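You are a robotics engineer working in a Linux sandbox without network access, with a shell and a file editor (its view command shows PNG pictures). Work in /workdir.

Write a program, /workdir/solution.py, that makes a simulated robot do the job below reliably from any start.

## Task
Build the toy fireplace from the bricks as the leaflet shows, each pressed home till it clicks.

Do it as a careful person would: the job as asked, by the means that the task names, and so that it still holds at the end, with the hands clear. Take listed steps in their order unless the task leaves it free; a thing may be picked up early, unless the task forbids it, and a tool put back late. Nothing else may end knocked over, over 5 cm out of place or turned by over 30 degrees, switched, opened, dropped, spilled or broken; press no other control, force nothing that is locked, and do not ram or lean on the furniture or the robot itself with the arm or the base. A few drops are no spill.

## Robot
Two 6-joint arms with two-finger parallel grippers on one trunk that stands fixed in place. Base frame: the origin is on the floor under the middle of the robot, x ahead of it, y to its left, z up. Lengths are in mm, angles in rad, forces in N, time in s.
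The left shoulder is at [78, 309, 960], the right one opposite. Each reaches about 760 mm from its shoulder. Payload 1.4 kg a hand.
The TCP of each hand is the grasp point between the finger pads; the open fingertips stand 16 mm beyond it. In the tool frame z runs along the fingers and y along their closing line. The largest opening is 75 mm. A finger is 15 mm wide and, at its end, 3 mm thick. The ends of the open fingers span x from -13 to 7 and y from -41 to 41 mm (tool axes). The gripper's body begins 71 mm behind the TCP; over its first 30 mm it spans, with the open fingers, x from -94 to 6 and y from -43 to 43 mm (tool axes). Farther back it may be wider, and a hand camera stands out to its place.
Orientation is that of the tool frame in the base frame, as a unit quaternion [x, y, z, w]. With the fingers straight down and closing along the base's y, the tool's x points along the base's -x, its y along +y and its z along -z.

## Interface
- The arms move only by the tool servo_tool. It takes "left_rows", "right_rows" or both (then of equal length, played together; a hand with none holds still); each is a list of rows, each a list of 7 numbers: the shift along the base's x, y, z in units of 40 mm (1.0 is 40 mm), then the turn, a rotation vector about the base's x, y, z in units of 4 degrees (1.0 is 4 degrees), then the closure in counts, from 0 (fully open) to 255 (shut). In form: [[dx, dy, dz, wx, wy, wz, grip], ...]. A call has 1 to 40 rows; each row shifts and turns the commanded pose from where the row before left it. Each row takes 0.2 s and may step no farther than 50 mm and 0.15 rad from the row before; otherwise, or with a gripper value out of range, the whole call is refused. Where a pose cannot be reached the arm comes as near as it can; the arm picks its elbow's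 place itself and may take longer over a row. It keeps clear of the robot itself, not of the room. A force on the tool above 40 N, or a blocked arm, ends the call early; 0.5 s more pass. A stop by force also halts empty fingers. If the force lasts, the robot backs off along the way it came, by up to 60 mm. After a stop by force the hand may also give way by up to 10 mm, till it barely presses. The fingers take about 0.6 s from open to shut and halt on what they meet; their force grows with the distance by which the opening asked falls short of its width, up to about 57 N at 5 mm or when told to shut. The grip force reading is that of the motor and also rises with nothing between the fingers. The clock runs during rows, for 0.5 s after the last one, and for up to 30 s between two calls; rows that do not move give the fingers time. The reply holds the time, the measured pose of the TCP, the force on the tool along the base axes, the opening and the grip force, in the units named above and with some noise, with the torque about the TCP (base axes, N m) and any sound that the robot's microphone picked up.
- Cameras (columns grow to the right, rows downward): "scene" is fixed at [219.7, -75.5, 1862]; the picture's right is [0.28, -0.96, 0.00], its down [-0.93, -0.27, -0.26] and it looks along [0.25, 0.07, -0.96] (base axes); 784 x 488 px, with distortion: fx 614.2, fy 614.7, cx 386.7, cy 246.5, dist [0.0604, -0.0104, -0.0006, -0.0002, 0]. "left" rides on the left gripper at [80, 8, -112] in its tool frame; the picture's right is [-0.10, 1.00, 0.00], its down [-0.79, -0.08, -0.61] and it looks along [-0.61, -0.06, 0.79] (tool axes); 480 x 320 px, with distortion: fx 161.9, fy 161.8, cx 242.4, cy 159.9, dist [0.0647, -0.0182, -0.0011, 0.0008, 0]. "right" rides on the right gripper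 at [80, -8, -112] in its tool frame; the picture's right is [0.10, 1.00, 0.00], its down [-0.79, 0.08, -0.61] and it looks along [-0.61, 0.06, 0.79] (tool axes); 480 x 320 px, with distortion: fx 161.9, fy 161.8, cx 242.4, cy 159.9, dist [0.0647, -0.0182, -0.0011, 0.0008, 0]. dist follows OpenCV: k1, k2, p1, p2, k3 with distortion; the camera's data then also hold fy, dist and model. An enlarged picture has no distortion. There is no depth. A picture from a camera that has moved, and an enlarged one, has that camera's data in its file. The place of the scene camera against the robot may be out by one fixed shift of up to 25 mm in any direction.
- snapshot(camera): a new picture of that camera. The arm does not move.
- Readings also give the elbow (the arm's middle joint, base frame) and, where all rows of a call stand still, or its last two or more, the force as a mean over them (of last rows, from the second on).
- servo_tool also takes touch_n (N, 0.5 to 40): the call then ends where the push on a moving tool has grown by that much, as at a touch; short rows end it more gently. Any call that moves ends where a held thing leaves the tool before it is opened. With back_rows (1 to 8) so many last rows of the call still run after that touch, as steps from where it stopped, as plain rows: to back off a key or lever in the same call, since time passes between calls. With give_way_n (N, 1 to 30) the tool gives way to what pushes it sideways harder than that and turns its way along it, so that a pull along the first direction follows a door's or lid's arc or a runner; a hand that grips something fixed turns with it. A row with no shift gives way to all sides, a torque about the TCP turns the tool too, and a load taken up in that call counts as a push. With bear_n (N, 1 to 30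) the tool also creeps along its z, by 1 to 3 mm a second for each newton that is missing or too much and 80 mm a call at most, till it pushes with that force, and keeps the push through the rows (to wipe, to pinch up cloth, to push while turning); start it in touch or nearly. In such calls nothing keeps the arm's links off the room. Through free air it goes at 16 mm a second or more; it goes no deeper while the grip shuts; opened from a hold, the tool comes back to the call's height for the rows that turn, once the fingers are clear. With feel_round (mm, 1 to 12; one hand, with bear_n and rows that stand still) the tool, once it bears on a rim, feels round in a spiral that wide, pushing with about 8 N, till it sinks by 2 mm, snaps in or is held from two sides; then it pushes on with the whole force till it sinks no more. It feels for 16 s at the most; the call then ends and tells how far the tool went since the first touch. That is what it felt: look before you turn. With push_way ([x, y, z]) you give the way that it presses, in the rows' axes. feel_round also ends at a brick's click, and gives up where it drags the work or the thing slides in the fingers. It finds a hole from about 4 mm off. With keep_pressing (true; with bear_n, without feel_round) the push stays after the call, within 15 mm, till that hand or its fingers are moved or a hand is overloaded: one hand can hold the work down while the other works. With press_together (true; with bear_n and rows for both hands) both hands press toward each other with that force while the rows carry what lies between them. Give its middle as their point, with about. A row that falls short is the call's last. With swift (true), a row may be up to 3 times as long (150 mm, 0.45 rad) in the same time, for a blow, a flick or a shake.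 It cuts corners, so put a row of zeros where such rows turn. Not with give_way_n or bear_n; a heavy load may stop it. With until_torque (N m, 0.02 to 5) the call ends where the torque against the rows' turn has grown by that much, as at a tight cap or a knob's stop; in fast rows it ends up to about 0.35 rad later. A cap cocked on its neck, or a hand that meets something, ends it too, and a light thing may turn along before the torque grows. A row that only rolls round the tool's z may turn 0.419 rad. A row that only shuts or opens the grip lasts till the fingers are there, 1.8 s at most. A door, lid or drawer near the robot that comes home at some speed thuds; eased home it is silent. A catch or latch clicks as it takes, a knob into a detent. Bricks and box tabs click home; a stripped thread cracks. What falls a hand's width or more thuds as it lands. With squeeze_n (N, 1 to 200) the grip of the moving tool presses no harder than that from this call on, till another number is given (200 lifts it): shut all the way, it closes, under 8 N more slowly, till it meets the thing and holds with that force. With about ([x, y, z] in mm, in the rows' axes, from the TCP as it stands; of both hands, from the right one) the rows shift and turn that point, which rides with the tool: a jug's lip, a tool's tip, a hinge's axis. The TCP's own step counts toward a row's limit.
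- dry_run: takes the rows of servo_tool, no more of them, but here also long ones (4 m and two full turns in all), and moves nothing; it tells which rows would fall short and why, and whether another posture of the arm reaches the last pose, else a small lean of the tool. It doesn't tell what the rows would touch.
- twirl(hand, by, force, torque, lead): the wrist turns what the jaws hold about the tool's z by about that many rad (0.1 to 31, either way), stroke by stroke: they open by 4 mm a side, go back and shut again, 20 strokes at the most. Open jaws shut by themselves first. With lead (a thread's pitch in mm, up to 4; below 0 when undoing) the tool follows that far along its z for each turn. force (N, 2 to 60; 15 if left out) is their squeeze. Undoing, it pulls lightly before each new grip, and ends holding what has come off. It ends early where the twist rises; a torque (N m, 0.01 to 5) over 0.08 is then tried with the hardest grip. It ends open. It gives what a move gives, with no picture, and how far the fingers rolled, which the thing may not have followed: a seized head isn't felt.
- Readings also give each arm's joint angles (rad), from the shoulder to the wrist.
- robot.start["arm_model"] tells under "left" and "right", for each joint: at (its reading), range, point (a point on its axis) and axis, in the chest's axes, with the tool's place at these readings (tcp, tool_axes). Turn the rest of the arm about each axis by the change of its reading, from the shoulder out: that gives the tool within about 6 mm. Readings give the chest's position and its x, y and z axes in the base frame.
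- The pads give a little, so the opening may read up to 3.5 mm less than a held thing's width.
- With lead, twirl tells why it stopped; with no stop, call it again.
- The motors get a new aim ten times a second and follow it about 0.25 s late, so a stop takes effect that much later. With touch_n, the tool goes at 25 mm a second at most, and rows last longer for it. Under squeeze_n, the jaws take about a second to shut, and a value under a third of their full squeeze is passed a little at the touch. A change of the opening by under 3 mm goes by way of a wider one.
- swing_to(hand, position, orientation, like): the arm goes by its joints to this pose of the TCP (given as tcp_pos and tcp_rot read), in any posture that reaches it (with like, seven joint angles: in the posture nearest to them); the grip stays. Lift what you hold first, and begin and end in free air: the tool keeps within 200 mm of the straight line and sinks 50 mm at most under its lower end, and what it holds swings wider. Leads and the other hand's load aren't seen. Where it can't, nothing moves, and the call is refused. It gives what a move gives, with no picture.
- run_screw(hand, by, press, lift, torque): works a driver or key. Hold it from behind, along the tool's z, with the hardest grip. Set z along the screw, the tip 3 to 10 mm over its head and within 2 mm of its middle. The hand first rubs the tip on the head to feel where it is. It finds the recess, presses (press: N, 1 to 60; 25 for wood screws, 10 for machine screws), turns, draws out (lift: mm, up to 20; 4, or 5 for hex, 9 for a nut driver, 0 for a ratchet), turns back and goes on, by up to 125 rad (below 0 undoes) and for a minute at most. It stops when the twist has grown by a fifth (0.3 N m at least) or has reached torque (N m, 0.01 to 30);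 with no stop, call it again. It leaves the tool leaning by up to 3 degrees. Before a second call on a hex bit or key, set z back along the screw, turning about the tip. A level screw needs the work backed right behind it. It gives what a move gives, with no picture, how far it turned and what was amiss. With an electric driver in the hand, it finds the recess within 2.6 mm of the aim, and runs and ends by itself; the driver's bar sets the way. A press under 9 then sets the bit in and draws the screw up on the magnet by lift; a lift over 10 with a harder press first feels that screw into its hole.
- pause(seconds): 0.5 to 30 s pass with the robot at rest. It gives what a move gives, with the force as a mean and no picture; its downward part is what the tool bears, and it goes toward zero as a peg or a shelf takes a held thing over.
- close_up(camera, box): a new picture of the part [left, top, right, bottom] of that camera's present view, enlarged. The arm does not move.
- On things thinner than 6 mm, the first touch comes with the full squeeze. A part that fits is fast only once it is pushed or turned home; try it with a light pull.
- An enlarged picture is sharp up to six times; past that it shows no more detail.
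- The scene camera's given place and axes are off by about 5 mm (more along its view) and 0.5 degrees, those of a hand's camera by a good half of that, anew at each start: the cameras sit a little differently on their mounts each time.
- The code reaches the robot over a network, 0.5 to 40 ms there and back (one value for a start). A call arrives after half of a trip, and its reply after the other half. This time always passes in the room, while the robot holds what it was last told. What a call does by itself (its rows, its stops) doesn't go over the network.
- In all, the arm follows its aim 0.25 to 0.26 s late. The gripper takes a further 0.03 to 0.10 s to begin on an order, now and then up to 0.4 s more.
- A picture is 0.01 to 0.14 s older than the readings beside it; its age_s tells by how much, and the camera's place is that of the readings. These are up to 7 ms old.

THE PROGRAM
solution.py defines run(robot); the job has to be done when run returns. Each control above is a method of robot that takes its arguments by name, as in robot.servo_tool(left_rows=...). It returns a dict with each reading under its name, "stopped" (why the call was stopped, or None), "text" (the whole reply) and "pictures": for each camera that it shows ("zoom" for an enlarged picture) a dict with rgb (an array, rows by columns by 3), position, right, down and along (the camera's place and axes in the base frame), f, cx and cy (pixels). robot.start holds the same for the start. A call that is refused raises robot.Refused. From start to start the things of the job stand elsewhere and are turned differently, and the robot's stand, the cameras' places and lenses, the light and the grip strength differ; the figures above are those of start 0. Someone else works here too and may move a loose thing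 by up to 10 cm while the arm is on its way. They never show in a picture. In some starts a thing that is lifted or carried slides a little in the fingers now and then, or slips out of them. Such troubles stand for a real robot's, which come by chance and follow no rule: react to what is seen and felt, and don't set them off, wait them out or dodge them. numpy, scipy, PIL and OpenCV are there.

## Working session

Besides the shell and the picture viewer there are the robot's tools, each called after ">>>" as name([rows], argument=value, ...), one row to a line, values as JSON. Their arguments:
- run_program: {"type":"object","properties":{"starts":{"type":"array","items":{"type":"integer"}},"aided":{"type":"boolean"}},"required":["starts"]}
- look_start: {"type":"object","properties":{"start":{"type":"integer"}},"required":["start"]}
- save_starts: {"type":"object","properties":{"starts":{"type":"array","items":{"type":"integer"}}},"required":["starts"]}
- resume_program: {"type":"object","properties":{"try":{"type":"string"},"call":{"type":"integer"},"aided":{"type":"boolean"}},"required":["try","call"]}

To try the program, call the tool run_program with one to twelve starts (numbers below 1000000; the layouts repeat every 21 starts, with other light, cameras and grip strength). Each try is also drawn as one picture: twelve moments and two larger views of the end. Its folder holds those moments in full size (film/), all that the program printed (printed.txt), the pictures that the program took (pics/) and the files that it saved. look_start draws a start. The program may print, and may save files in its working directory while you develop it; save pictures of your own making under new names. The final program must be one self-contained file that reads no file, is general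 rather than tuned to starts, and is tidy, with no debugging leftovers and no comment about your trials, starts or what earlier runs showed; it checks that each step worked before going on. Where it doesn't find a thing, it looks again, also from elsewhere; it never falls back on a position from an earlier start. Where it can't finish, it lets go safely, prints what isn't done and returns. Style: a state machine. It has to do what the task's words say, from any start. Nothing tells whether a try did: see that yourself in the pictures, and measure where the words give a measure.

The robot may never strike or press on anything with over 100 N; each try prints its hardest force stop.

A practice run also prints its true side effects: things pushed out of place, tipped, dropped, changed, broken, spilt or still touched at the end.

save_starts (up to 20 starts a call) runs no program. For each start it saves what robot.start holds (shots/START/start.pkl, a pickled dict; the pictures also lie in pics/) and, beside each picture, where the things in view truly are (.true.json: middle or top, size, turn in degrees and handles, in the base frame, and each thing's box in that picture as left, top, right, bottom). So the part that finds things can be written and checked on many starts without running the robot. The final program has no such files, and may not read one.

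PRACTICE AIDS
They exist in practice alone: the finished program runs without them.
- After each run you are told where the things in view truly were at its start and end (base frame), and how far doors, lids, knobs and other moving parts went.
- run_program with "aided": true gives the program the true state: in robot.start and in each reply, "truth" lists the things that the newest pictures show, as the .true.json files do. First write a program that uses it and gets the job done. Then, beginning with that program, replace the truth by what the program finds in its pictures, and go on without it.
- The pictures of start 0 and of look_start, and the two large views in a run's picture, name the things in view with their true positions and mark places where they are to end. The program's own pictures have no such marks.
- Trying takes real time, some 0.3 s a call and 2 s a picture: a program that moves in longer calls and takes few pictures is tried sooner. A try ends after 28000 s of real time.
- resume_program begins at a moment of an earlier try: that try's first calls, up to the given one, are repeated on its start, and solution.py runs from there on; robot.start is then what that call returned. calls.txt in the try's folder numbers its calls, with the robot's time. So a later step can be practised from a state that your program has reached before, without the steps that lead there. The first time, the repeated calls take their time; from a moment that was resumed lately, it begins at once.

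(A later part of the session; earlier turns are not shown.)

View /workdir/tmp/all1.png

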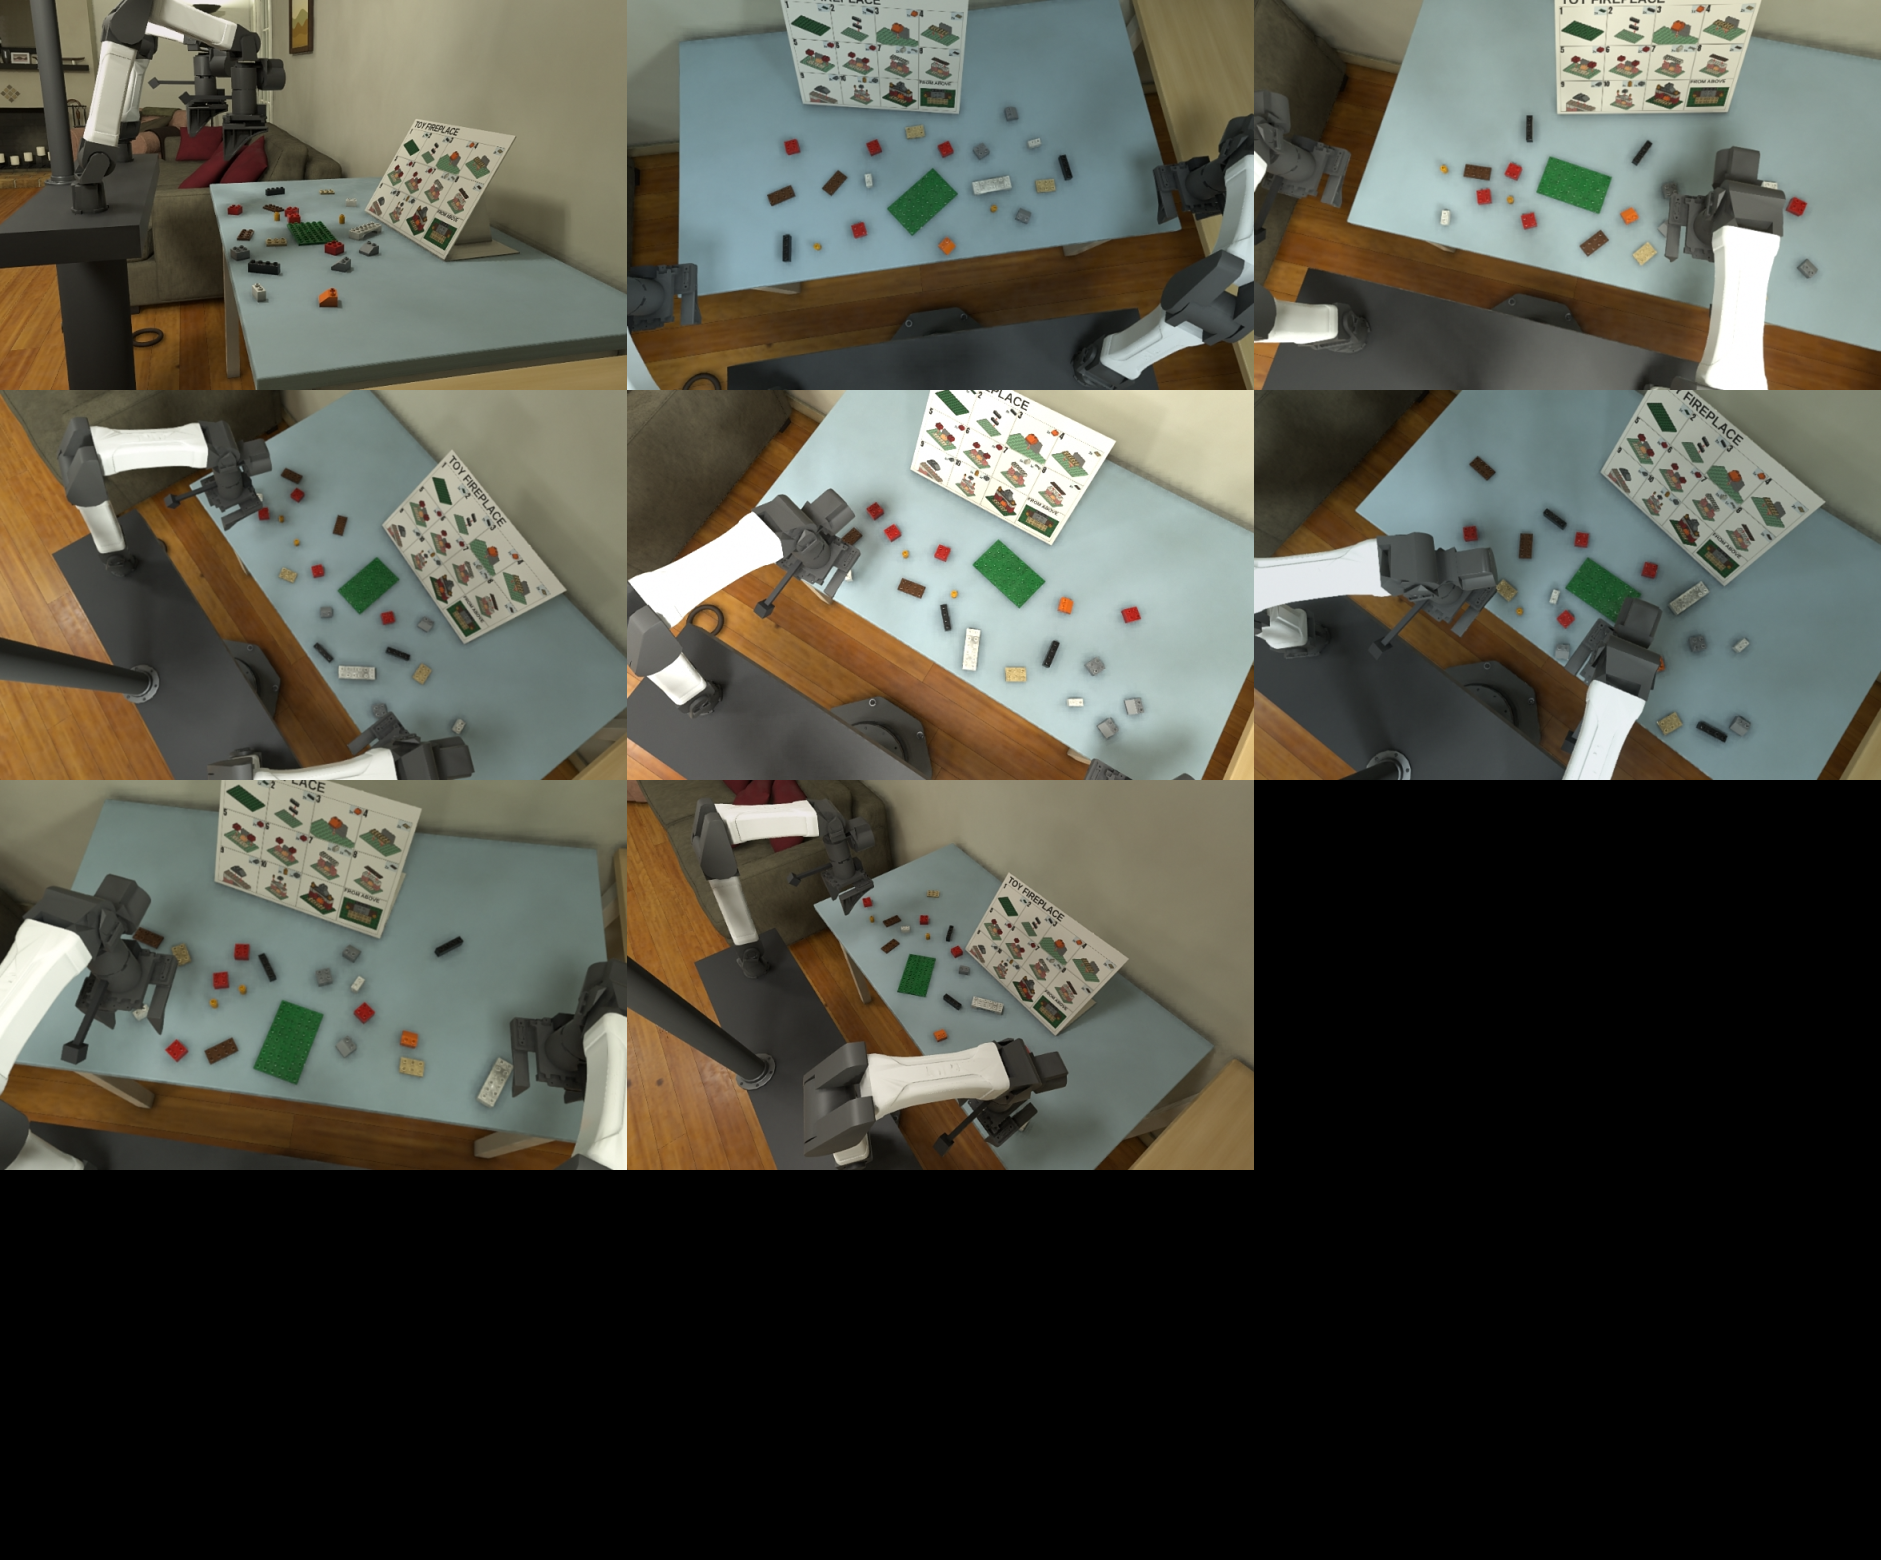

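```bash
cd /workdir && python3 -c "
import pickle,cv2,numpy as np
o=pickle.load(open('runs/003_start0/out.pkl','rb'))
ims=[r['pictures']['zoom']['rgb'][:,:,::-1] for r in o]
cv2.imwrite('tmp/a.png',np.vstack([np.hstack(ims[1:3]),np.hstack(ims[3:5]),np.hstack(ims[5:7])]))
cv2.imwrite('tmp/b.png',np.hstack(ims[8:10]))
"
```

```text
(no output)
```

View /workdir/tmp/a.png

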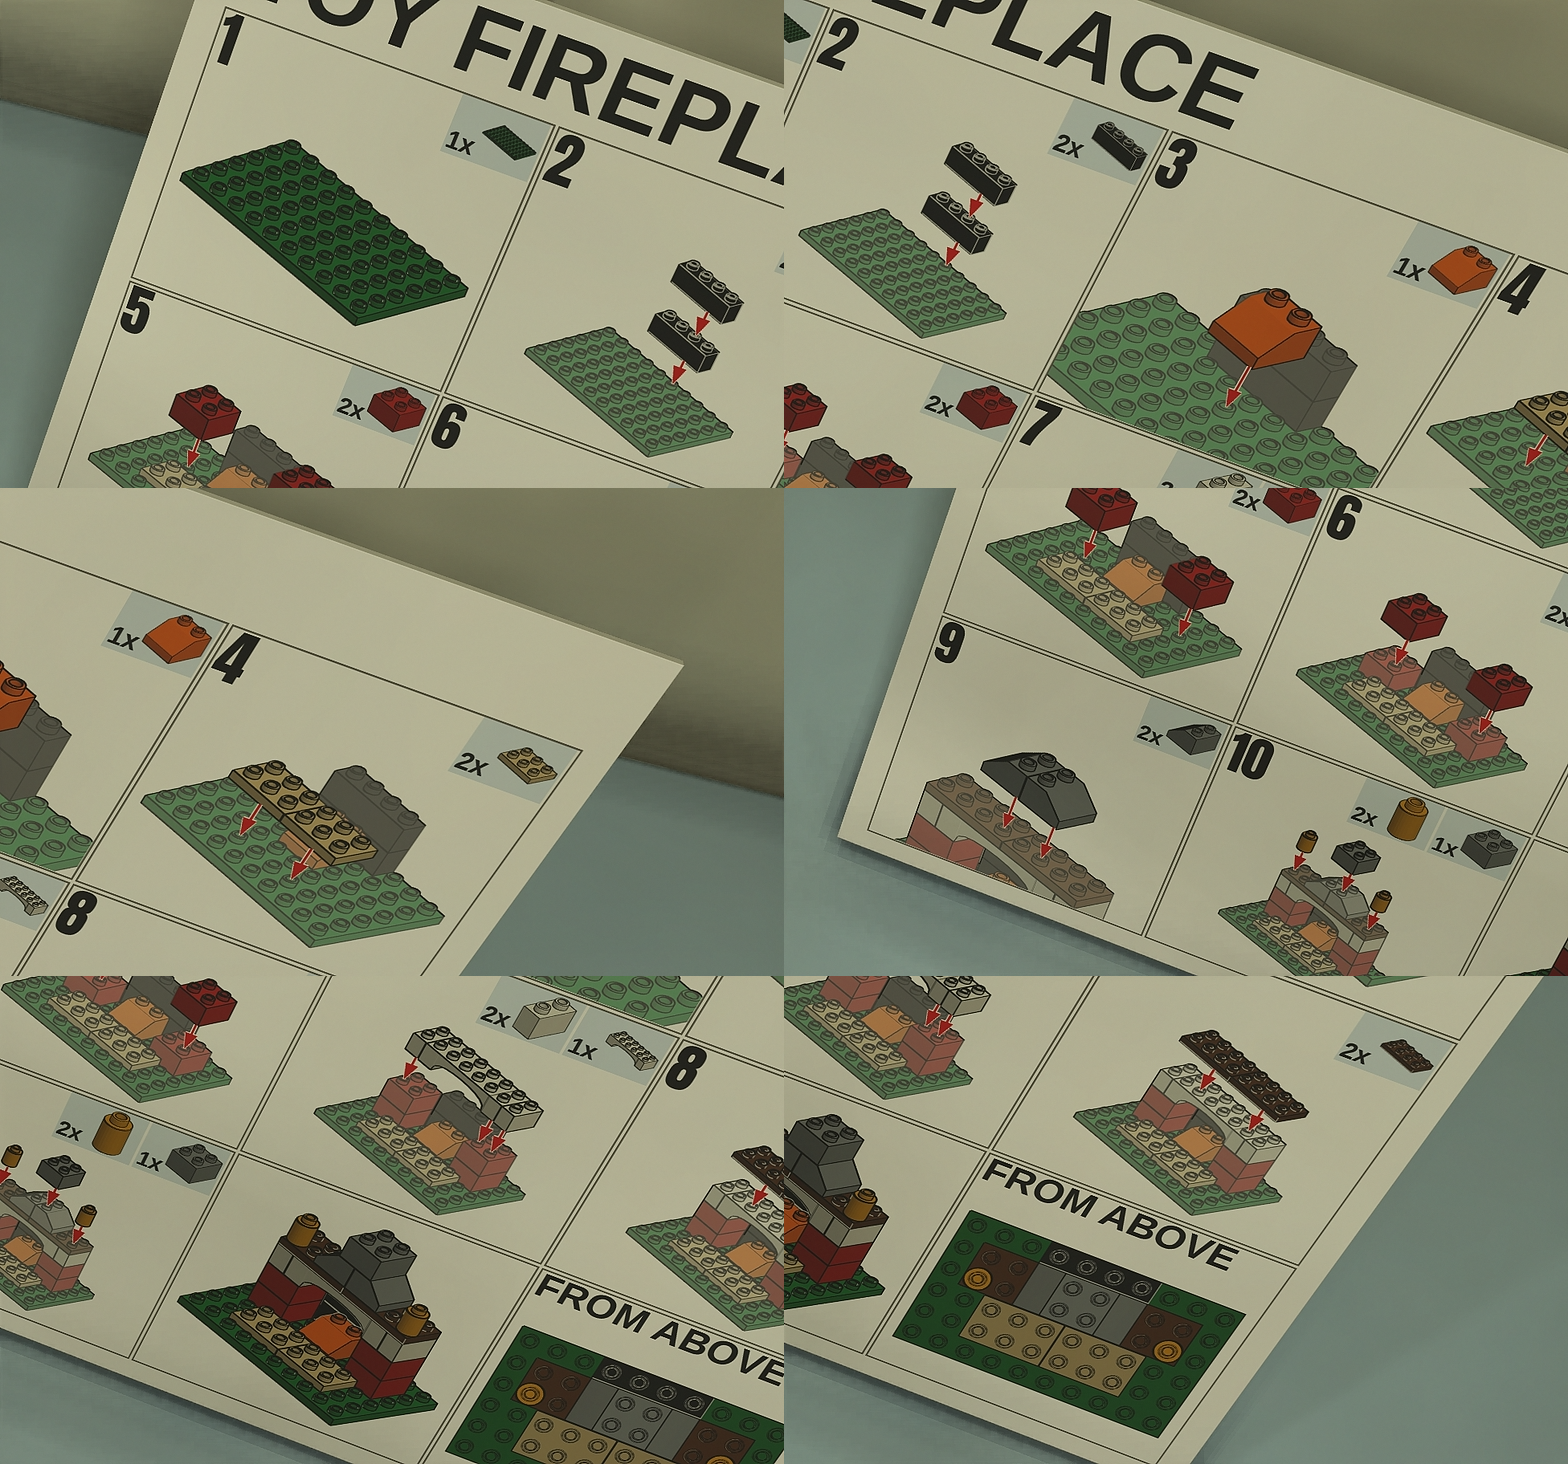

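View /workdir/tmp/b.png

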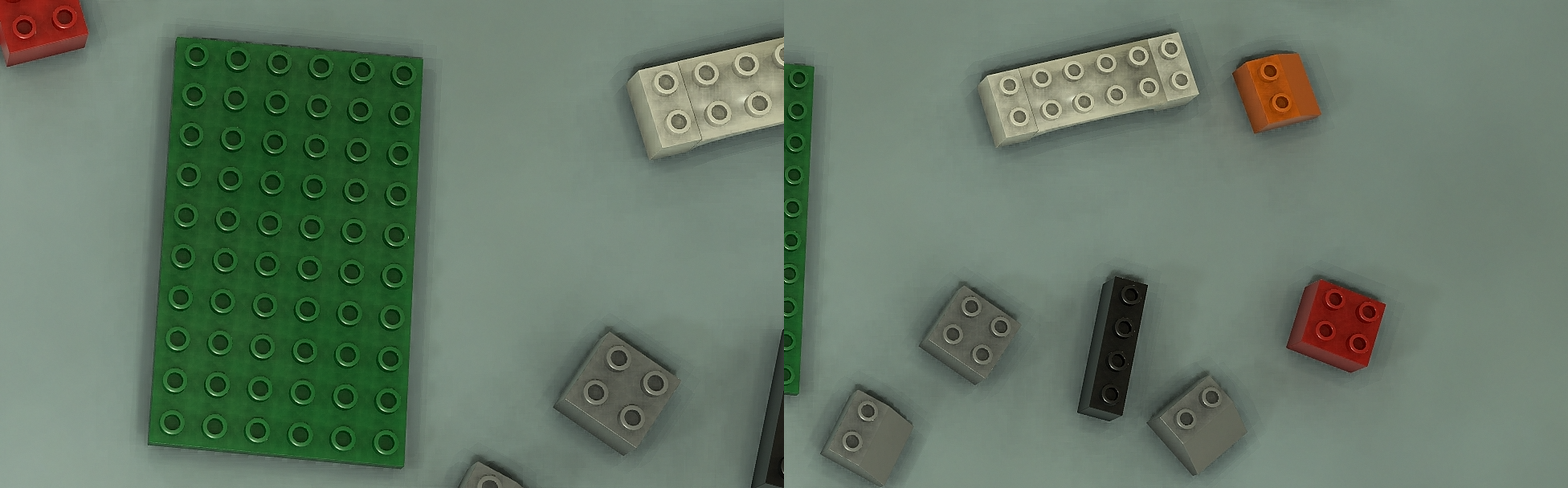

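```bash
cd /workdir
python3 -c "
import json,numpy as np
for s in range(20):
    T={}
    for c in ('scene','left','right'):
        for t in json.load(open(f'shots/{s}/pics/000_{c}.true.json'))['things']:
            T[(t['name'],tuple(t.get('centre',t.get('top'))))]=t
    P=np.array([k[1] for k in T if 'leaf' not in k[0] and 'table' not in k[0]])
    d=np.minimum(np.hypot(P[:,0]-60,P[:,1]-300),np.hypot(P[:,0]-60,P[:,1]+300))
    pl=[t for t in T.values() if 'green' in t['name']][0]
    c=pl['centre']
    print(s,len(T),'plate',c,pl['yaw'],'dL %.0f dR %.0f'%(np.hypot(c[0]-60,c[1]-300),np.hypot(c[0]-60,c[1]+300)),'x',P[:,0].min(),P[:,0].max(),'y',P[:,1].min(),P[:,1].max(),'d',np.sort(d)[[0,-4,-3,-2,-1]].round())
    for k,t in T.items():
        if not any(w in k[0] for w in ('green','black','orange','beige','red','white','brown','sloped')) and s<3: print('   ',t)
"

```

```text
0 16 plate [513.0, -189.0, 745.0] 11.0 dL 667 dR 466 x 376.0 674.0 y -562.0 272.0 d [358. 563. 566. 606. 678.]
1 16 plate [524.0, -258.0, 745.0] -167.0 dL 726 dR 466 x 347.0 587.0 y -659.0 268.0 d [316. 545. 546. 552. 579.]
2 16 plate [531.0, -170.0, 745.0] -89.0 dL 665 dR 489 x 371.0 708.0 y -485.0 301.0 d [318. 568. 592. 647. 679.]
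3 16 plate [506.0, -114.0, 745.0] 97.0 dL 609 dR 483 x 374.0 689.0 y -548.0 299.0 d [351. 516. 536. 608. 663.]
4 16 plate [402.0, 6.0, 745.0] 176.0 dL 451 dR 459 x 260.0 578.0 y -416.0 432.0 d [205. 454. 470. 519. 547.]
5 16 plate [546.0, -180.0, 745.0] 179.0 dL 683 dR 501 x 368.0 659.0 y -588.0 269.0 d [308. 576. 596. 600. 621.]
6 16 plate [483.0, -186.0, 745.0] -92.0 dL 644 dR 438 x 308.0 590.0 y -481.0 330.0 d [248. 525. 525. 551. 551.]
7 16 plate [549.0, 90.0, 745.0] -93.0 dL 532 dR 625 x 311.0 600.0 y -441.0 443.0 d [279. 472. 491. 532. 545.]
8 16 plate [391.0, -15.0, 745.0] -90.0 dL 457 dR 437 x 234.0 565.0 y -387.0 436.0 d [184. 461. 471. 505. 507.]
9 16 plate [548.0, -183.0, 745.0] -108.0 dL 687 dR 502 x 405.0 684.0 y -526.0 319.0 d [365. 584. 616. 618. 657.]
10 16 plate [552.0, -141.0, 745.0] 98.0 dL 661 dR 517 x 377.0 673.0 y -514.0 374.0 d [341. 559. 567. 611. 645.]
11 16 plate [473.0, -53.0, 745.0] 159.0 dL 543 dR 481 x 333.0 618.0 y -534.0 298.0 d [308. 489. 490. 499. 560.]
12 16 plate [547.0, -202.0, 745.0] -91.0 dL 699 dR 497 x 368.0 731.0 y -591.0 239.0 d [346. 584. 621. 649. 719.]
13 16 plate [486.0, -8.0, 745.0] 125.0 dL 526 dR 516 x 363.0 693.0 y -385.0 346.0 d [353. 615. 620. 633. 681.]
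14 16 plate [489.0, -51.0, 745.0] -96.0 dL 554 dR 496 x 340.0 603.0 y -566.0 224.0 d [290. 553. 561. 565. 581.]
15 16 plate [592.0, -96.0, 745.0] -174.0 dL 663 dR 570 x 367.0 650.0 y -536.0 339.0 d [329. 556. 570. 590. 610.]
16 16 plate [664.0, -100.0, 745.0] 77.0 dL 724 dR 636 x 430.0 724.0 y -498.0 387.0 d [380. 604. 607. 636. 672.]
17 16 plate [531.0, -120.0, 745.0] -89.0 dL 631 dR 504 x 371.0 639.0 y -545.0 315.0 d [333. 577. 588. 591. 619.]
18 16 plate [396.0, 24.0, 745.0] 168.0 dL 435 dR 467 x 343.0 660.0 y -394.0 381.0 d [287. 535. 540. 543. 600.]
19 16 plate [472.0, 76.0, 745.0] 42.0 dL 469 dR 558 x 401.0 750.0 y -470.0 476.0 d [354. 574. 623. 628. 693.]
```

```bash
cd /workdir && cat > solution.py <<'E'
import pickle,time,os
import numpy as np
from scipy.spatial.transform import Rotation as Rot
def run(robot):
    out=[]
    st=dict(robot.start)
    cmd={h:[np.array(st[h+'_tcp_pos']),Rot.from_quat(st[h+'_tcp_rot'])] for h in ('left','right')}
    def call(name,**k):
        t=time.time()
        r=getattr(robot,name)(**k)
        print(name,'%.2f s'%(time.time()-t),list(r.get('pictures',{})),type(r.get('pictures')))
        out.append((name,k,dict(r)))
        return r
    def go(h,p,R,g=0,still=0,**k):
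        p=np.array(p,float)
        d=p-cmd[h][0]; w=(R*cmd[h][1].inv()).as_rotvec()
        n=int(max(1,np.ceil(np.linalg.norm(d)/30),np.ceil(np.linalg.norm(w)/.12)))
        rows=[list(d/n/40)+list(np.degrees(w)/n/4)+[g]]*n+[[0]*6+[g]]*still
        r=call('servo_tool',**{h+'_rows':rows},**k)
        cmd[h]=[p,R]
        print('  err',(np.array(r[h+'_tcp_pos'])-p).round(1),np.degrees((Rot.from_quat(r[h+'_tcp_rot'])*R.inv()).as_rotvec()).round(2),r[h+'_contact_force'],r[h+'_width'],r['time_s'],r['stopped'])
        return r
    D=Rot.from_quat([0,1,0,0])
    Z=lambda a:Rot.from_euler('z',a,degrees=True)
    sc=st['pictures']['scene']
    def zoom_at(p,w):
        v=np.array(p)-sc['position']; z=v@sc['along']
        u=sc['cx']+sc['f']*(v@sc['right'])/z; vv=sc['cy']+sc['f']*(v@sc['down'])/z
        call('close_up',camera='scene',box=[u-w,vv-w*.62,u+w,vv+w*.62])
    r=go('right',[400,-400,880],D)
    print(r['text'])
    for i in range(3): go('right',[400,-400,880],D)
    zoom_at([400,-400,930],70)
    call('snapshot',camera='right')
    go('right',[400,-400,880],D,255,4)
    zoom_at([400,-400,930],70)
    call('snapshot',camera='right')
    call('close_up',camera='right',box=[180,110,300,190])
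    go('right',[400,-400,880],Z(-90)*D,255,1)
    zoom_at([400,-400,930],70)
    go('right',[400,-400,880],Z(-90)*D,146,3)
    zoom_at([400,-400,930],70)
    call('close_up',camera='right',box=[180,110,300,190])
    go('right',[400,-400,880],Z(-90)*D,0,3)
    zoom_at([400,-400,930],70)
    r=call('dry_run',right_rows=[[10,0,0,0,0,0,0]]); print(r['text'])
    pl=[t for t in st['truth'] if 'green' in t['name']][0]['centre']
    p=np.array([pl[0]-30,pl[1]-20,860.])
    go('right',p,D)
    call('snapshot',camera='right')
    call('close_up',camera='right',box=[120,40,360,200])
    p[2]=800
    go('right',p,D)
    call('snapshot',camera='right')
    call('close_up',camera='right',box=[120,40,360,200])
    call('close_up',camera='right',box=[180,80,300,160])
    for ax in range(3):
        for sgn in (-1,1):
            for i in range(8):
                p=p.copy();p[ax]+=sgn*(1 if ax<2 else -1)
                go('right',p,D)
    for o in out:
        if o[0]=='servo_tool': o[2].pop('pictures',None)
    pickle.dump(out,open('out.pkl','wb'))
E
```

```text
(no output)
```

>>> run_program(starts=[12], aided=true)

```text
start 12: the program ran to its end; ended at 52 s after 73 calls; force stops 0; side effects: none; picture: runs/004_start12/film.png
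truly, at the start (base frame, mm): green base plate middle [547.0, -202.0, 745.0], turned -91.0 degrees; black one-by-four brick middle [532.0, 239.0, 752.0], turned 14.0 degrees; black one-by-four brick middle [395.0, -424.0, 752.0], turned -28.0 degrees; orange two-by-two sloped brick middle [483.0, -591.0, 752.0], turned 168.0 degrees; beige two-by-three building plate middle [704.0, 220.0, 745.0], turned -5.0 degrees; beige two-by-three building plate middle [449.0, -256.0, 745.0], turned 174.0 degrees; red two-by-two brick middle [381.0, 33.0, 752.0], turned 59.0 degrees; red two-by-two brick middle [535.0, -23.0, 752.0], turned -31.0 degrees; red two-by-two brick middle [527.0, -87.0, 752.0], turned -2.0 degrees; red two-by-two brick middle [567.0, -342.0, 752.0], turned 125.0 degrees; white two-by-six arch brick middle [678.0, -237.0, 752.0], turned -146.0 degrees; white one-by-two brick middle [368.0, -542.0, 752.0], turned -79.0 degrees; white one-by-two brick middle [731.0, 43.0, 752.0], turned 163.0 degrees; brown two-by-four building plate middle [494.0, 51.0, 745.0], turned 118.0 degrees; brown two-by-four building plate middle [386.0, -184.0, 745.0], turned -107.0 degrees; grey two-by-two sloped brick middle [641.0, -363.0, 752.0], turned -155.0 degrees
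truly, at the end (base frame, mm): green base plate middle [547.0, -202.0, 745.0], turned -91.0 degrees; black one-by-four brick middle [532.0, 239.0, 752.0], turned 14.0 degrees; black one-by-four brick middle [395.0, -424.0, 752.0], turned -28.0 degrees; orange two-by-two sloped brick middle [483.0, -591.0, 752.0], turned 168.0 degrees; beige two-by-three building plate middle [704.0, 220.0, 745.0], turned -5.0 degrees; beige two-by-three building plate middle [449.0, -256.0, 745.0], turned 174.0 degrees; red two-by-two brick middle [381.0, 33.0, 752.0], turned 59.0 degrees; red two-by-two brick middle [535.0, -23.0, 752.0], turned -31.0 degrees; red two-by-two brick middle [527.0, -87.0, 752.0], turned -2.0 degrees; red two-by-two brick middle [567.0, -342.0, 752.0], turned 125.0 degrees; white two-by-six arch brick middle [678.0, -237.0, 752.0], turned -146.0 degrees; white one-by-two brick middle [368.0, -542.0, 752.0], turned -79.0 degrees; white one-by-two brick middle [731.0, 43.0, 752.0], turned 163.0 degrees; brown two-by-four building plate middle [494.0, 51.0, 745.0], turned 118.0 degrees; brown two-by-four building plate middle [386.0, -184.0, 745.0], turned -107.0 degrees; grey two-by-two sloped brick middle [641.0, -363.0, 752.0], turned -155.0 degrees
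-1.  -0.6] [-0.11  0.11 -0.23] [5.0, 1.0, -1.8] 75.0 36.3 None
servo_tool 0.52 s [] <class 'dict'>
  err [ 0.8 -0.4  1.2] [ 0.   -0.23 -0.11] [-6.4, 0.2, -0.3] 75.0 37.1 None
servo_tool 1.26 s [] <class 'dict'>
  err [ 2.  -0.5  0.9] [ 0.   -0.34 -0.11] [-5.8, -2.1, 0.4] 75.0 37.8 None
servo_tool 0.58 s [] <class 'dict'>
  err [ 2.1 -0.3  0.3] [ 0.   -0.34 -0.11] [-4.8, -0.6, -0.4] 75.0 38.5 None
servo_tool 0.54 s [] <class 'dict'>
  err [ 2.1 -1.3  0.3] [ 0.   -0.34 -0.11] [-4.8, -0.9, 1.0] 75.0 39.2 None
servo_tool 0.54 s [] <class 'dict'>
  err [ 1.9 -0.5  0.4] [ 0.   -0.34 -0.11] [-5.4, -1.1, -0.5] 75.0 39.9 None
servo_tool 0.69 s [] <class 'dict'>
  err [ 2.9 -0.5 -0.1] [ 0.   -0.34 -0.11] [3.0, -0.2, -0.9] 75.0 40.8 None
servo_tool 0.55 s [] <class 'dict'>
  err [ 1.3 -0.7 -1.7] [ 0.    0.   -0.11] [4.7, 0.8, -1.0] 75.0 41.5 None
servo_tool 0.57 s [] <class 'dict'>
  err [ 1.2 -1.6 -1.1] [ 0.   -0.11 -0.23] [4.9, 0.6, -1.2] 75.0 42.2 None
servo_tool 1.21 s [] <class 'dict'>
  err [ 1.2 -1.6 -2.1] [ 0.   -0.11 -0.23] [7.1, 1.4, -1.3] 75.0 42.9 None
servo_tool 0.57 s [] <class 'dict'>
  err [ 1.1 -1.1 -0.1] [ 0.   -0.11 -0.11] [-4.5, 0.0, -0.9] 75.0 43.6 None
servo_tool 0.54 s [] <class 'dict'>
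  err [ 1.2 -1.1 -1.1] [ 0.   -0.11 -0.11] [-2.0, -0.4, 0.4] 75.0 44.4 None
servo_tool 0.51 s [] <class 'dict'>
  err [ 1.9 -0.5  0.7] [ 0.   -0.23 -0.11] [-5.9, -1.3, 0.6] 75.0 45.1 None
servo_tool 0.49 s [] <class 'dict'>
  err [ 1.7 -0.4 -0.2] [ 0.   -0.23 -0.11] [1.7, -0.3, 0.6] 75.0 45.8 None
servo_tool 0.49 s [] <class 'dict'>
  err [ 1.  -0.2 -0.9] [ 0.   -0.11 -0.11] [10.3, 0.6, -0.2] 75.0 46.5 None
servo_tool 0.50 s [] <class 'dict'>
  err [ 1.2  0.2 -0.2] [ 0.   -0.23 -0.11] [7.1, 1.6, 0.1] 75.0 47.2 None
servo_tool 1.29 s [] <class 'dict'>
  err [0.9 0.1 0.6] [ 0.   -0.11 -0.11] [2.9, 0.0, -0.5] 75.0 47.9 None
servo_tool 0.59 s [] <class 'dict'>
  err [0.7 0.1 1.2] [ 0.   -0.11 -0.11] [0.8, -0.4, -0.1] 75.0 48.6 None
servo_tool 0.50 s [] <class 'dict'>
  err [-0.8 -0.2 -0.4] [-0.11  0.23 -0.11] [5.8, 0.5, -1.0] 75.0 49.4 None
servo_tool 0.51 s [] <class 'dict'>
  err [0.1 0.7 1. ] [ 0.    0.   -0.11] [-11.2, -2.2, 0.4] 75.0 50.1 None
servo_tool 0.61 s [] <class 'dict'>
  err [0.4 0.4 1.2] [ 0.   -0.11 -0.11] [1.4, 0.6, 0.7] 75.0 50.8 None
servo_tool 0.57 s [] <class 'dict'>
  err [0.4 0.2 1.5] [ 0.   -0.11 -0.11] [-0.1, 0.4, 1.8] 75.0 51.5 None
servo_tool 0.55 s [] <class 'dict'>
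  err [0.7 0.2 1.8] [ 0.   -0.11 -0.11] [0.0, -0.6, 2.2] 75.0 52.2 None
```

```bash
cd /workdir; head -66 runs/004_start12/printed.txt | cut -c1-200; sed -n '67,140p' runs/004_start12/printed.txt | grep -v servo_tool | cut -c1-120;  python3 -c "
import pickle,cv2,numpy as np
o=pickle.load(open('runs/004_start12/out.pkl','rb'))
ims=[(k.get('camera'),n,list(r['pictures'].values())[0]['rgb'][:,:,::-1]) for n,k,r in o if r.get('pictures')]
sc=[i[:,192:592] for c,n,i in ims if c=='scene']
cv2.imwrite('tmp/a.png',np.hstack(sc))
h=[i for c,n,i in ims if c!='scene']
print([i.shape for i in h])
h=[cv2.resize(i,(480,320)) for i in h]+[np.zeros((320,480,3),'u1')]
cv2.imwrite('tmp/b.png',np.vstack([np.hstack(h[i:i+3]) for i in (0,3,6)]))
"
```

```text
servo_tool 1.42 s [] <class 'dict'>
  err [ 1.3 -1.6  0.2] [-0.34  0.11 -0.11] [-5.7, 1.3, -0.4] 75.1 2.2 None
time_s: 2.2
left_tcp_pos: [271.5, 34.6, 981.4]
left_tcp_rot: [0.001, 1.0, 0.0, 0.002]
left_contact_force: [0.5, -1.0, 0.1]
left_moment: [0.01, -0.01, -0.01]
left_width: 75.0
left_gripper_force: 0.0
left_joint angles: [0.805, 0.372, 0.0, 1.375, 1.391, 1.573, 0.803]
left_elbow: [140.1, 216.4, 1206.2]
right_tcp_pos: [401.3, -401.6, 880.2]
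right_tcp_rot: [0.001, 1.0, -0.003, -0.001]
right_contact_force: [-5.7, 1.3, -0.4]
right_moment: [-0.06, 0.0, -0.06]
right_width: 75.1
right_gripper_force: 0.1
right_joint angles: [-0.257, 0.536, 0.0, 1.541, 1.063, 1.576, -0.255]
right_elbow: [210.3, -337.2, 1184.4]
right joints allow a turn about the tool's z of: [2.443, -1.745]
chest position: [-0.1, -0.1, 959.8]
chest axes: [[1.0, 0.0, 0.0], [0.0, 1.0, 0.0], [0.0, 0.0, 1.0]]
servo_tool 0.48 s [] <class 'dict'>
  err [ 1.3 -1.7  0.3] [-0.34  0.   -0.11] [-3.2, 0.8, -0.6] 75.1 2.9 None
servo_tool 0.51 s [] <class 'dict'>
  err [ 1.4 -1.7  0.3] [-0.34  0.   -0.11] [-3.9, 0.9, 0.1] 75.1 3.6 None
servo_tool 0.50 s [] <class 'dict'>
  err [ 1.4 -1.7  0.3] [-0.34  0.   -0.11] [-3.3, 1.4, -0.9] 75.1 4.3 None
close_up 1.20 s ['zoom'] <class 'dict'>
snapshot 0.52 s ['right'] <class 'dict'>
servo_tool 1.09 s [] <class 'dict'>
  err [ 2.3 -1.2 -0.3] [-0.11  0.   -0.23] [-0.7, -0.4, 0.5] 0.0 6.3 None
close_up 1.41 s ['zoom'] <class 'dict'>
snapshot 0.53 s ['right'] <class 'dict'>
close_up 0.42 s ['zoom'] <class 'dict'>
servo_tool 2.08 s [] <class 'dict'>
  err [ 0.3  0.1 -0.9] [-0.08  0.24  0.32] [3.0, -0.8, 0.3] 0.0 9.8 None
close_up 1.08 s ['zoom'] <class 'dict'>
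servo_tool 0.84 s [] <class 'dict'>
  err [ 1.   0.4 -0.1] [-0.08  0.24 -0.  ] [-2.1, 0.8, -0.4] 31.8 11.4 None
close_up 1.38 s ['zoom'] <class 'dict'>
close_up 0.45 s ['zoom'] <class 'dict'>
servo_tool 0.95 s [] <class 'dict'>
  err [ 0.8  0.  -0.1] [-0.08  0.24 -0.  ] [0.0, 0.9, 0.5] 75.0 13.1 None
close_up 1.04 s ['zoom'] <class 'dict'>
dry_run 0.19 s [] <class 'dict'>
right hand would fall short: row 1 (row 1: joint 4 at its end (1 is at the shoulder); short by 255.0 mm and 0.0 rad; no clear posture reaches the last pose from here)
servo_tool 2.01 s [] <class 'dict'>
  err [ 0.1 -0.1  0.6] [ 0.   -0.23 -0.23] [-11.3, -2.3, -1.4] 75.0 16.5 None
snapshot 1.15 s ['right'] <class 'dict'>
close_up 0.52 s ['zoom'] <class 'dict'>
servo_tool 0.64 s [] <class 'dict'>
  err [-0.7 -1.2  1.8] [ 0.   -0.23 -0.34] [4.4, 1.4, 0.8] 75.0 17.4 None
snapshot 0.57 s ['right'] <class 'dict'>
close_up 0.50 s ['zoom'] <class 'dict'>
close_up 0.51 s ['zoom'] <class 'dict'>
servo_tool 0.57 s [] <class 'dict'>
  err [-0.2 -1.6  1.3] [ 0.   -0.11 -0.34] [1.1, 0.6, 0.6] 75.0 18.2 None
servo_tool 0.59 s [] <class 'dict'>
  err [ 0.8 -1.2  1.6] [ 0.   -0.11 -0.34] [2.2, 0.5, 0.1] 75.0 18.9 None
servo_tool 0.52 s [] <class 'dict'>
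  err [ 1.8 -1.2  1.5] [ 0.   -0.11 -0.34] [2.1, 0.4, -0.1] 75.0 19.6 None
servo_tool 0.59 s [] <class 'dict'>
  err [ 0.4 -0.9  0.3] [-0.11  0.23 -0.34] [9.5, 0.8, -0.4] 75.0 20.4 None
servo_tool 0.62 s [] <class 'dict'>
  err [ 0.2 -1.3 -0.9] [-0.11  0.23 -0.34] [5.6, 1.1, -0.5] 75.0 21.1 None
  err [ 0.6 -1.1 -0.7] [-0.11  0.11 -0.23] [8.4, 1.1, -0.5] 75.0 21.8 None
  err [ 0.8 -1.1  0.2] [-0.11  0.11 -0.23] [6.5, 2.3, -0.5] 75.0 22.5 None
  err [ 0.9 -1.1 -0.4] [-0.11  0.11 -0.23] [6.0, -0.3, 0.8] 75.0 23.2 None
  err [ 0.9 -0.5  0.3] [ 0.    0.   -0.23] [-2.6, -1.1, -0.6] 75.0 23.9 None
  err [ 0.9 -0.7  0.1] [ 0.   -0.23 -0.23] [-3.0, -0.4, 1.0] 75.0 24.7 None
  err [ 1.6 -0.1  1.1] [ 0.   -0.34 -0.23] [4.5, 0.2, -0.6] 75.0 25.5 None
  err [ 0.4 -0.3  1. ] [ 0.   -0.23 -0.23] [-4.6, -0.9, 0.1] 75.0 26.2 None
  err [ 0.9 -0.3  1.2] [ 0.   -0.23 -0.23] [-7.3, -1.0, 0.5] 75.0 26.9 None
  err [ 0.  -0.3  1.3] [ 0.   -0.23 -0.23] [-6.1, -1.8, 1.2] 75.0 27.6 None
  err [ 0.9 -0.6  1.6] [ 0.   -0.34 -0.34] [-5.4, -1.3, -0.2] 75.0 28.4 None
  err [ 0.7 -0.3  1.3] [ 0.   -0.34 -0.34] [-5.9, 0.0, 0.6] 75.0 29.1 None
  err [ 0.8  0.1 -0.2] [ 0.   -0.23 -0.34] [-5.3, -0.3, 0.2] 75.0 29.8 None
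  err [1.  0.2 0.1] [ 0.   -0.23 -0.34] [-7.1, -0.4, -0.5] 75.0 30.5 None
  err [ 1.1 -0.1  0.3] [ 0.   -0.23 -0.34] [2.4, 1.0, 1.1] 75.0 31.2 None
  err [-0.1  0.2  0.2] [-0.11  0.   -0.34] [-10.8, -0.9, -0.2] 75.0 32.0 None
  err [ 0.6 -0.4  0.6] [ 0.   -0.11 -0.34] [2.4, 2.1, -0.1] 75.0 32.8 None
  err [0.6 0.3 0.6] [ 0.   -0.11 -0.34] [6.2, 1.1, 0.2] 75.0 33.5 None
  err [1.5 0.5 0.9] [ 0.   -0.23 -0.34] [-4.5, -0.2, -0.6] 75.0 34.2 None
  err [1.1 0.3 0.8] [ 0.   -0.23 -0.34] [10.7, 1.6, -0.5] 75.0 34.9 None
  err [-0.2 -0.9 -0.4] [-0.11  0.11 -0.23] [4.3, 1.1, -0.3] 75.0 35.6 None
  err [-0.7 -1.  -0.6] [-0.11  0.11 -0.23] [5.0, 1.0, -1.8] 75.0 36.3 None
  err [ 0.8 -0.4  1.2] [ 0.   -0.23 -0.11] [-6.4, 0.2, -0.3] 75.0 37.1 None
  err [ 2.  -0.5  0.9] [ 0.   -0.34 -0.11] [-5.8, -2.1, 0.4] 75.0 37.8 None
  err [ 2.1 -0.3  0.3] [ 0.   -0.34 -0.11] [-4.8, -0.6, -0.4] 75.0 38.5 None
  err [ 2.1 -1.3  0.3] [ 0.   -0.34 -0.11] [-4.8, -0.9, 1.0] 75.0 39.2 None
  err [ 1.9 -0.5  0.4] [ 0.   -0.34 -0.11] [-5.4, -1.1, -0.5] 75.0 39.9 None
  err [ 2.9 -0.5 -0.1] [ 0.   -0.34 -0.11] [3.0, -0.2, -0.9] 75.0 40.8 None
  err [ 1.3 -0.7 -1.7] [ 0.    0.   -0.11] [4.7, 0.8, -1.0] 75.0 41.5 None
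  err [ 1.2 -1.6 -1.1] [ 0.   -0.11 -0.23] [4.9, 0.6, -1.2] 75.0 42.2 None
  err [ 1.2 -1.6 -2.1] [ 0.   -0.11 -0.23] [7.1, 1.4, -1.3] 75.0 42.9 None
  err [ 1.1 -1.1 -0.1] [ 0.   -0.11 -0.11] [-4.5, 0.0, -0.9] 75.0 43.6 None
  err [ 1.2 -1.1 -1.1] [ 0.   -0.11 -0.11] [-2.0, -0.4, 0.4] 75.0 44.4 None
  err [ 1.9 -0.5  0.7] [ 0.   -0.23 -0.11] [-5.9, -1.3, 0.6] 75.0 45.1 None
  err [ 1.7 -0.4 -0.2] [ 0.   -0.23 -0.11] [1.7, -0.3, 0.6] 75.0 45.8 None
  err [ 1.  -0.2 -0.9] [ 0.   -0.11 -0.11] [10.3, 0.6, -0.2] 75.0 46.5 None
  err [ 1.2  0.2 -0.2] [ 0.   -0.23 -0.11] [7.1, 1.6, 0.1] 75.0 47.2 None
  err [0.9 0.1 0.6] [ 0.   -0.11 -0.11] [2.9, 0.0, -0.5] 75.0 47.9 None
[(320, 480, 3), (320, 480, 3), (320, 480, 3), (320, 480, 3), (320, 480, 3), (320, 480, 3), (320, 480, 3), (320, 480, 3), (320, 480, 3)]
```

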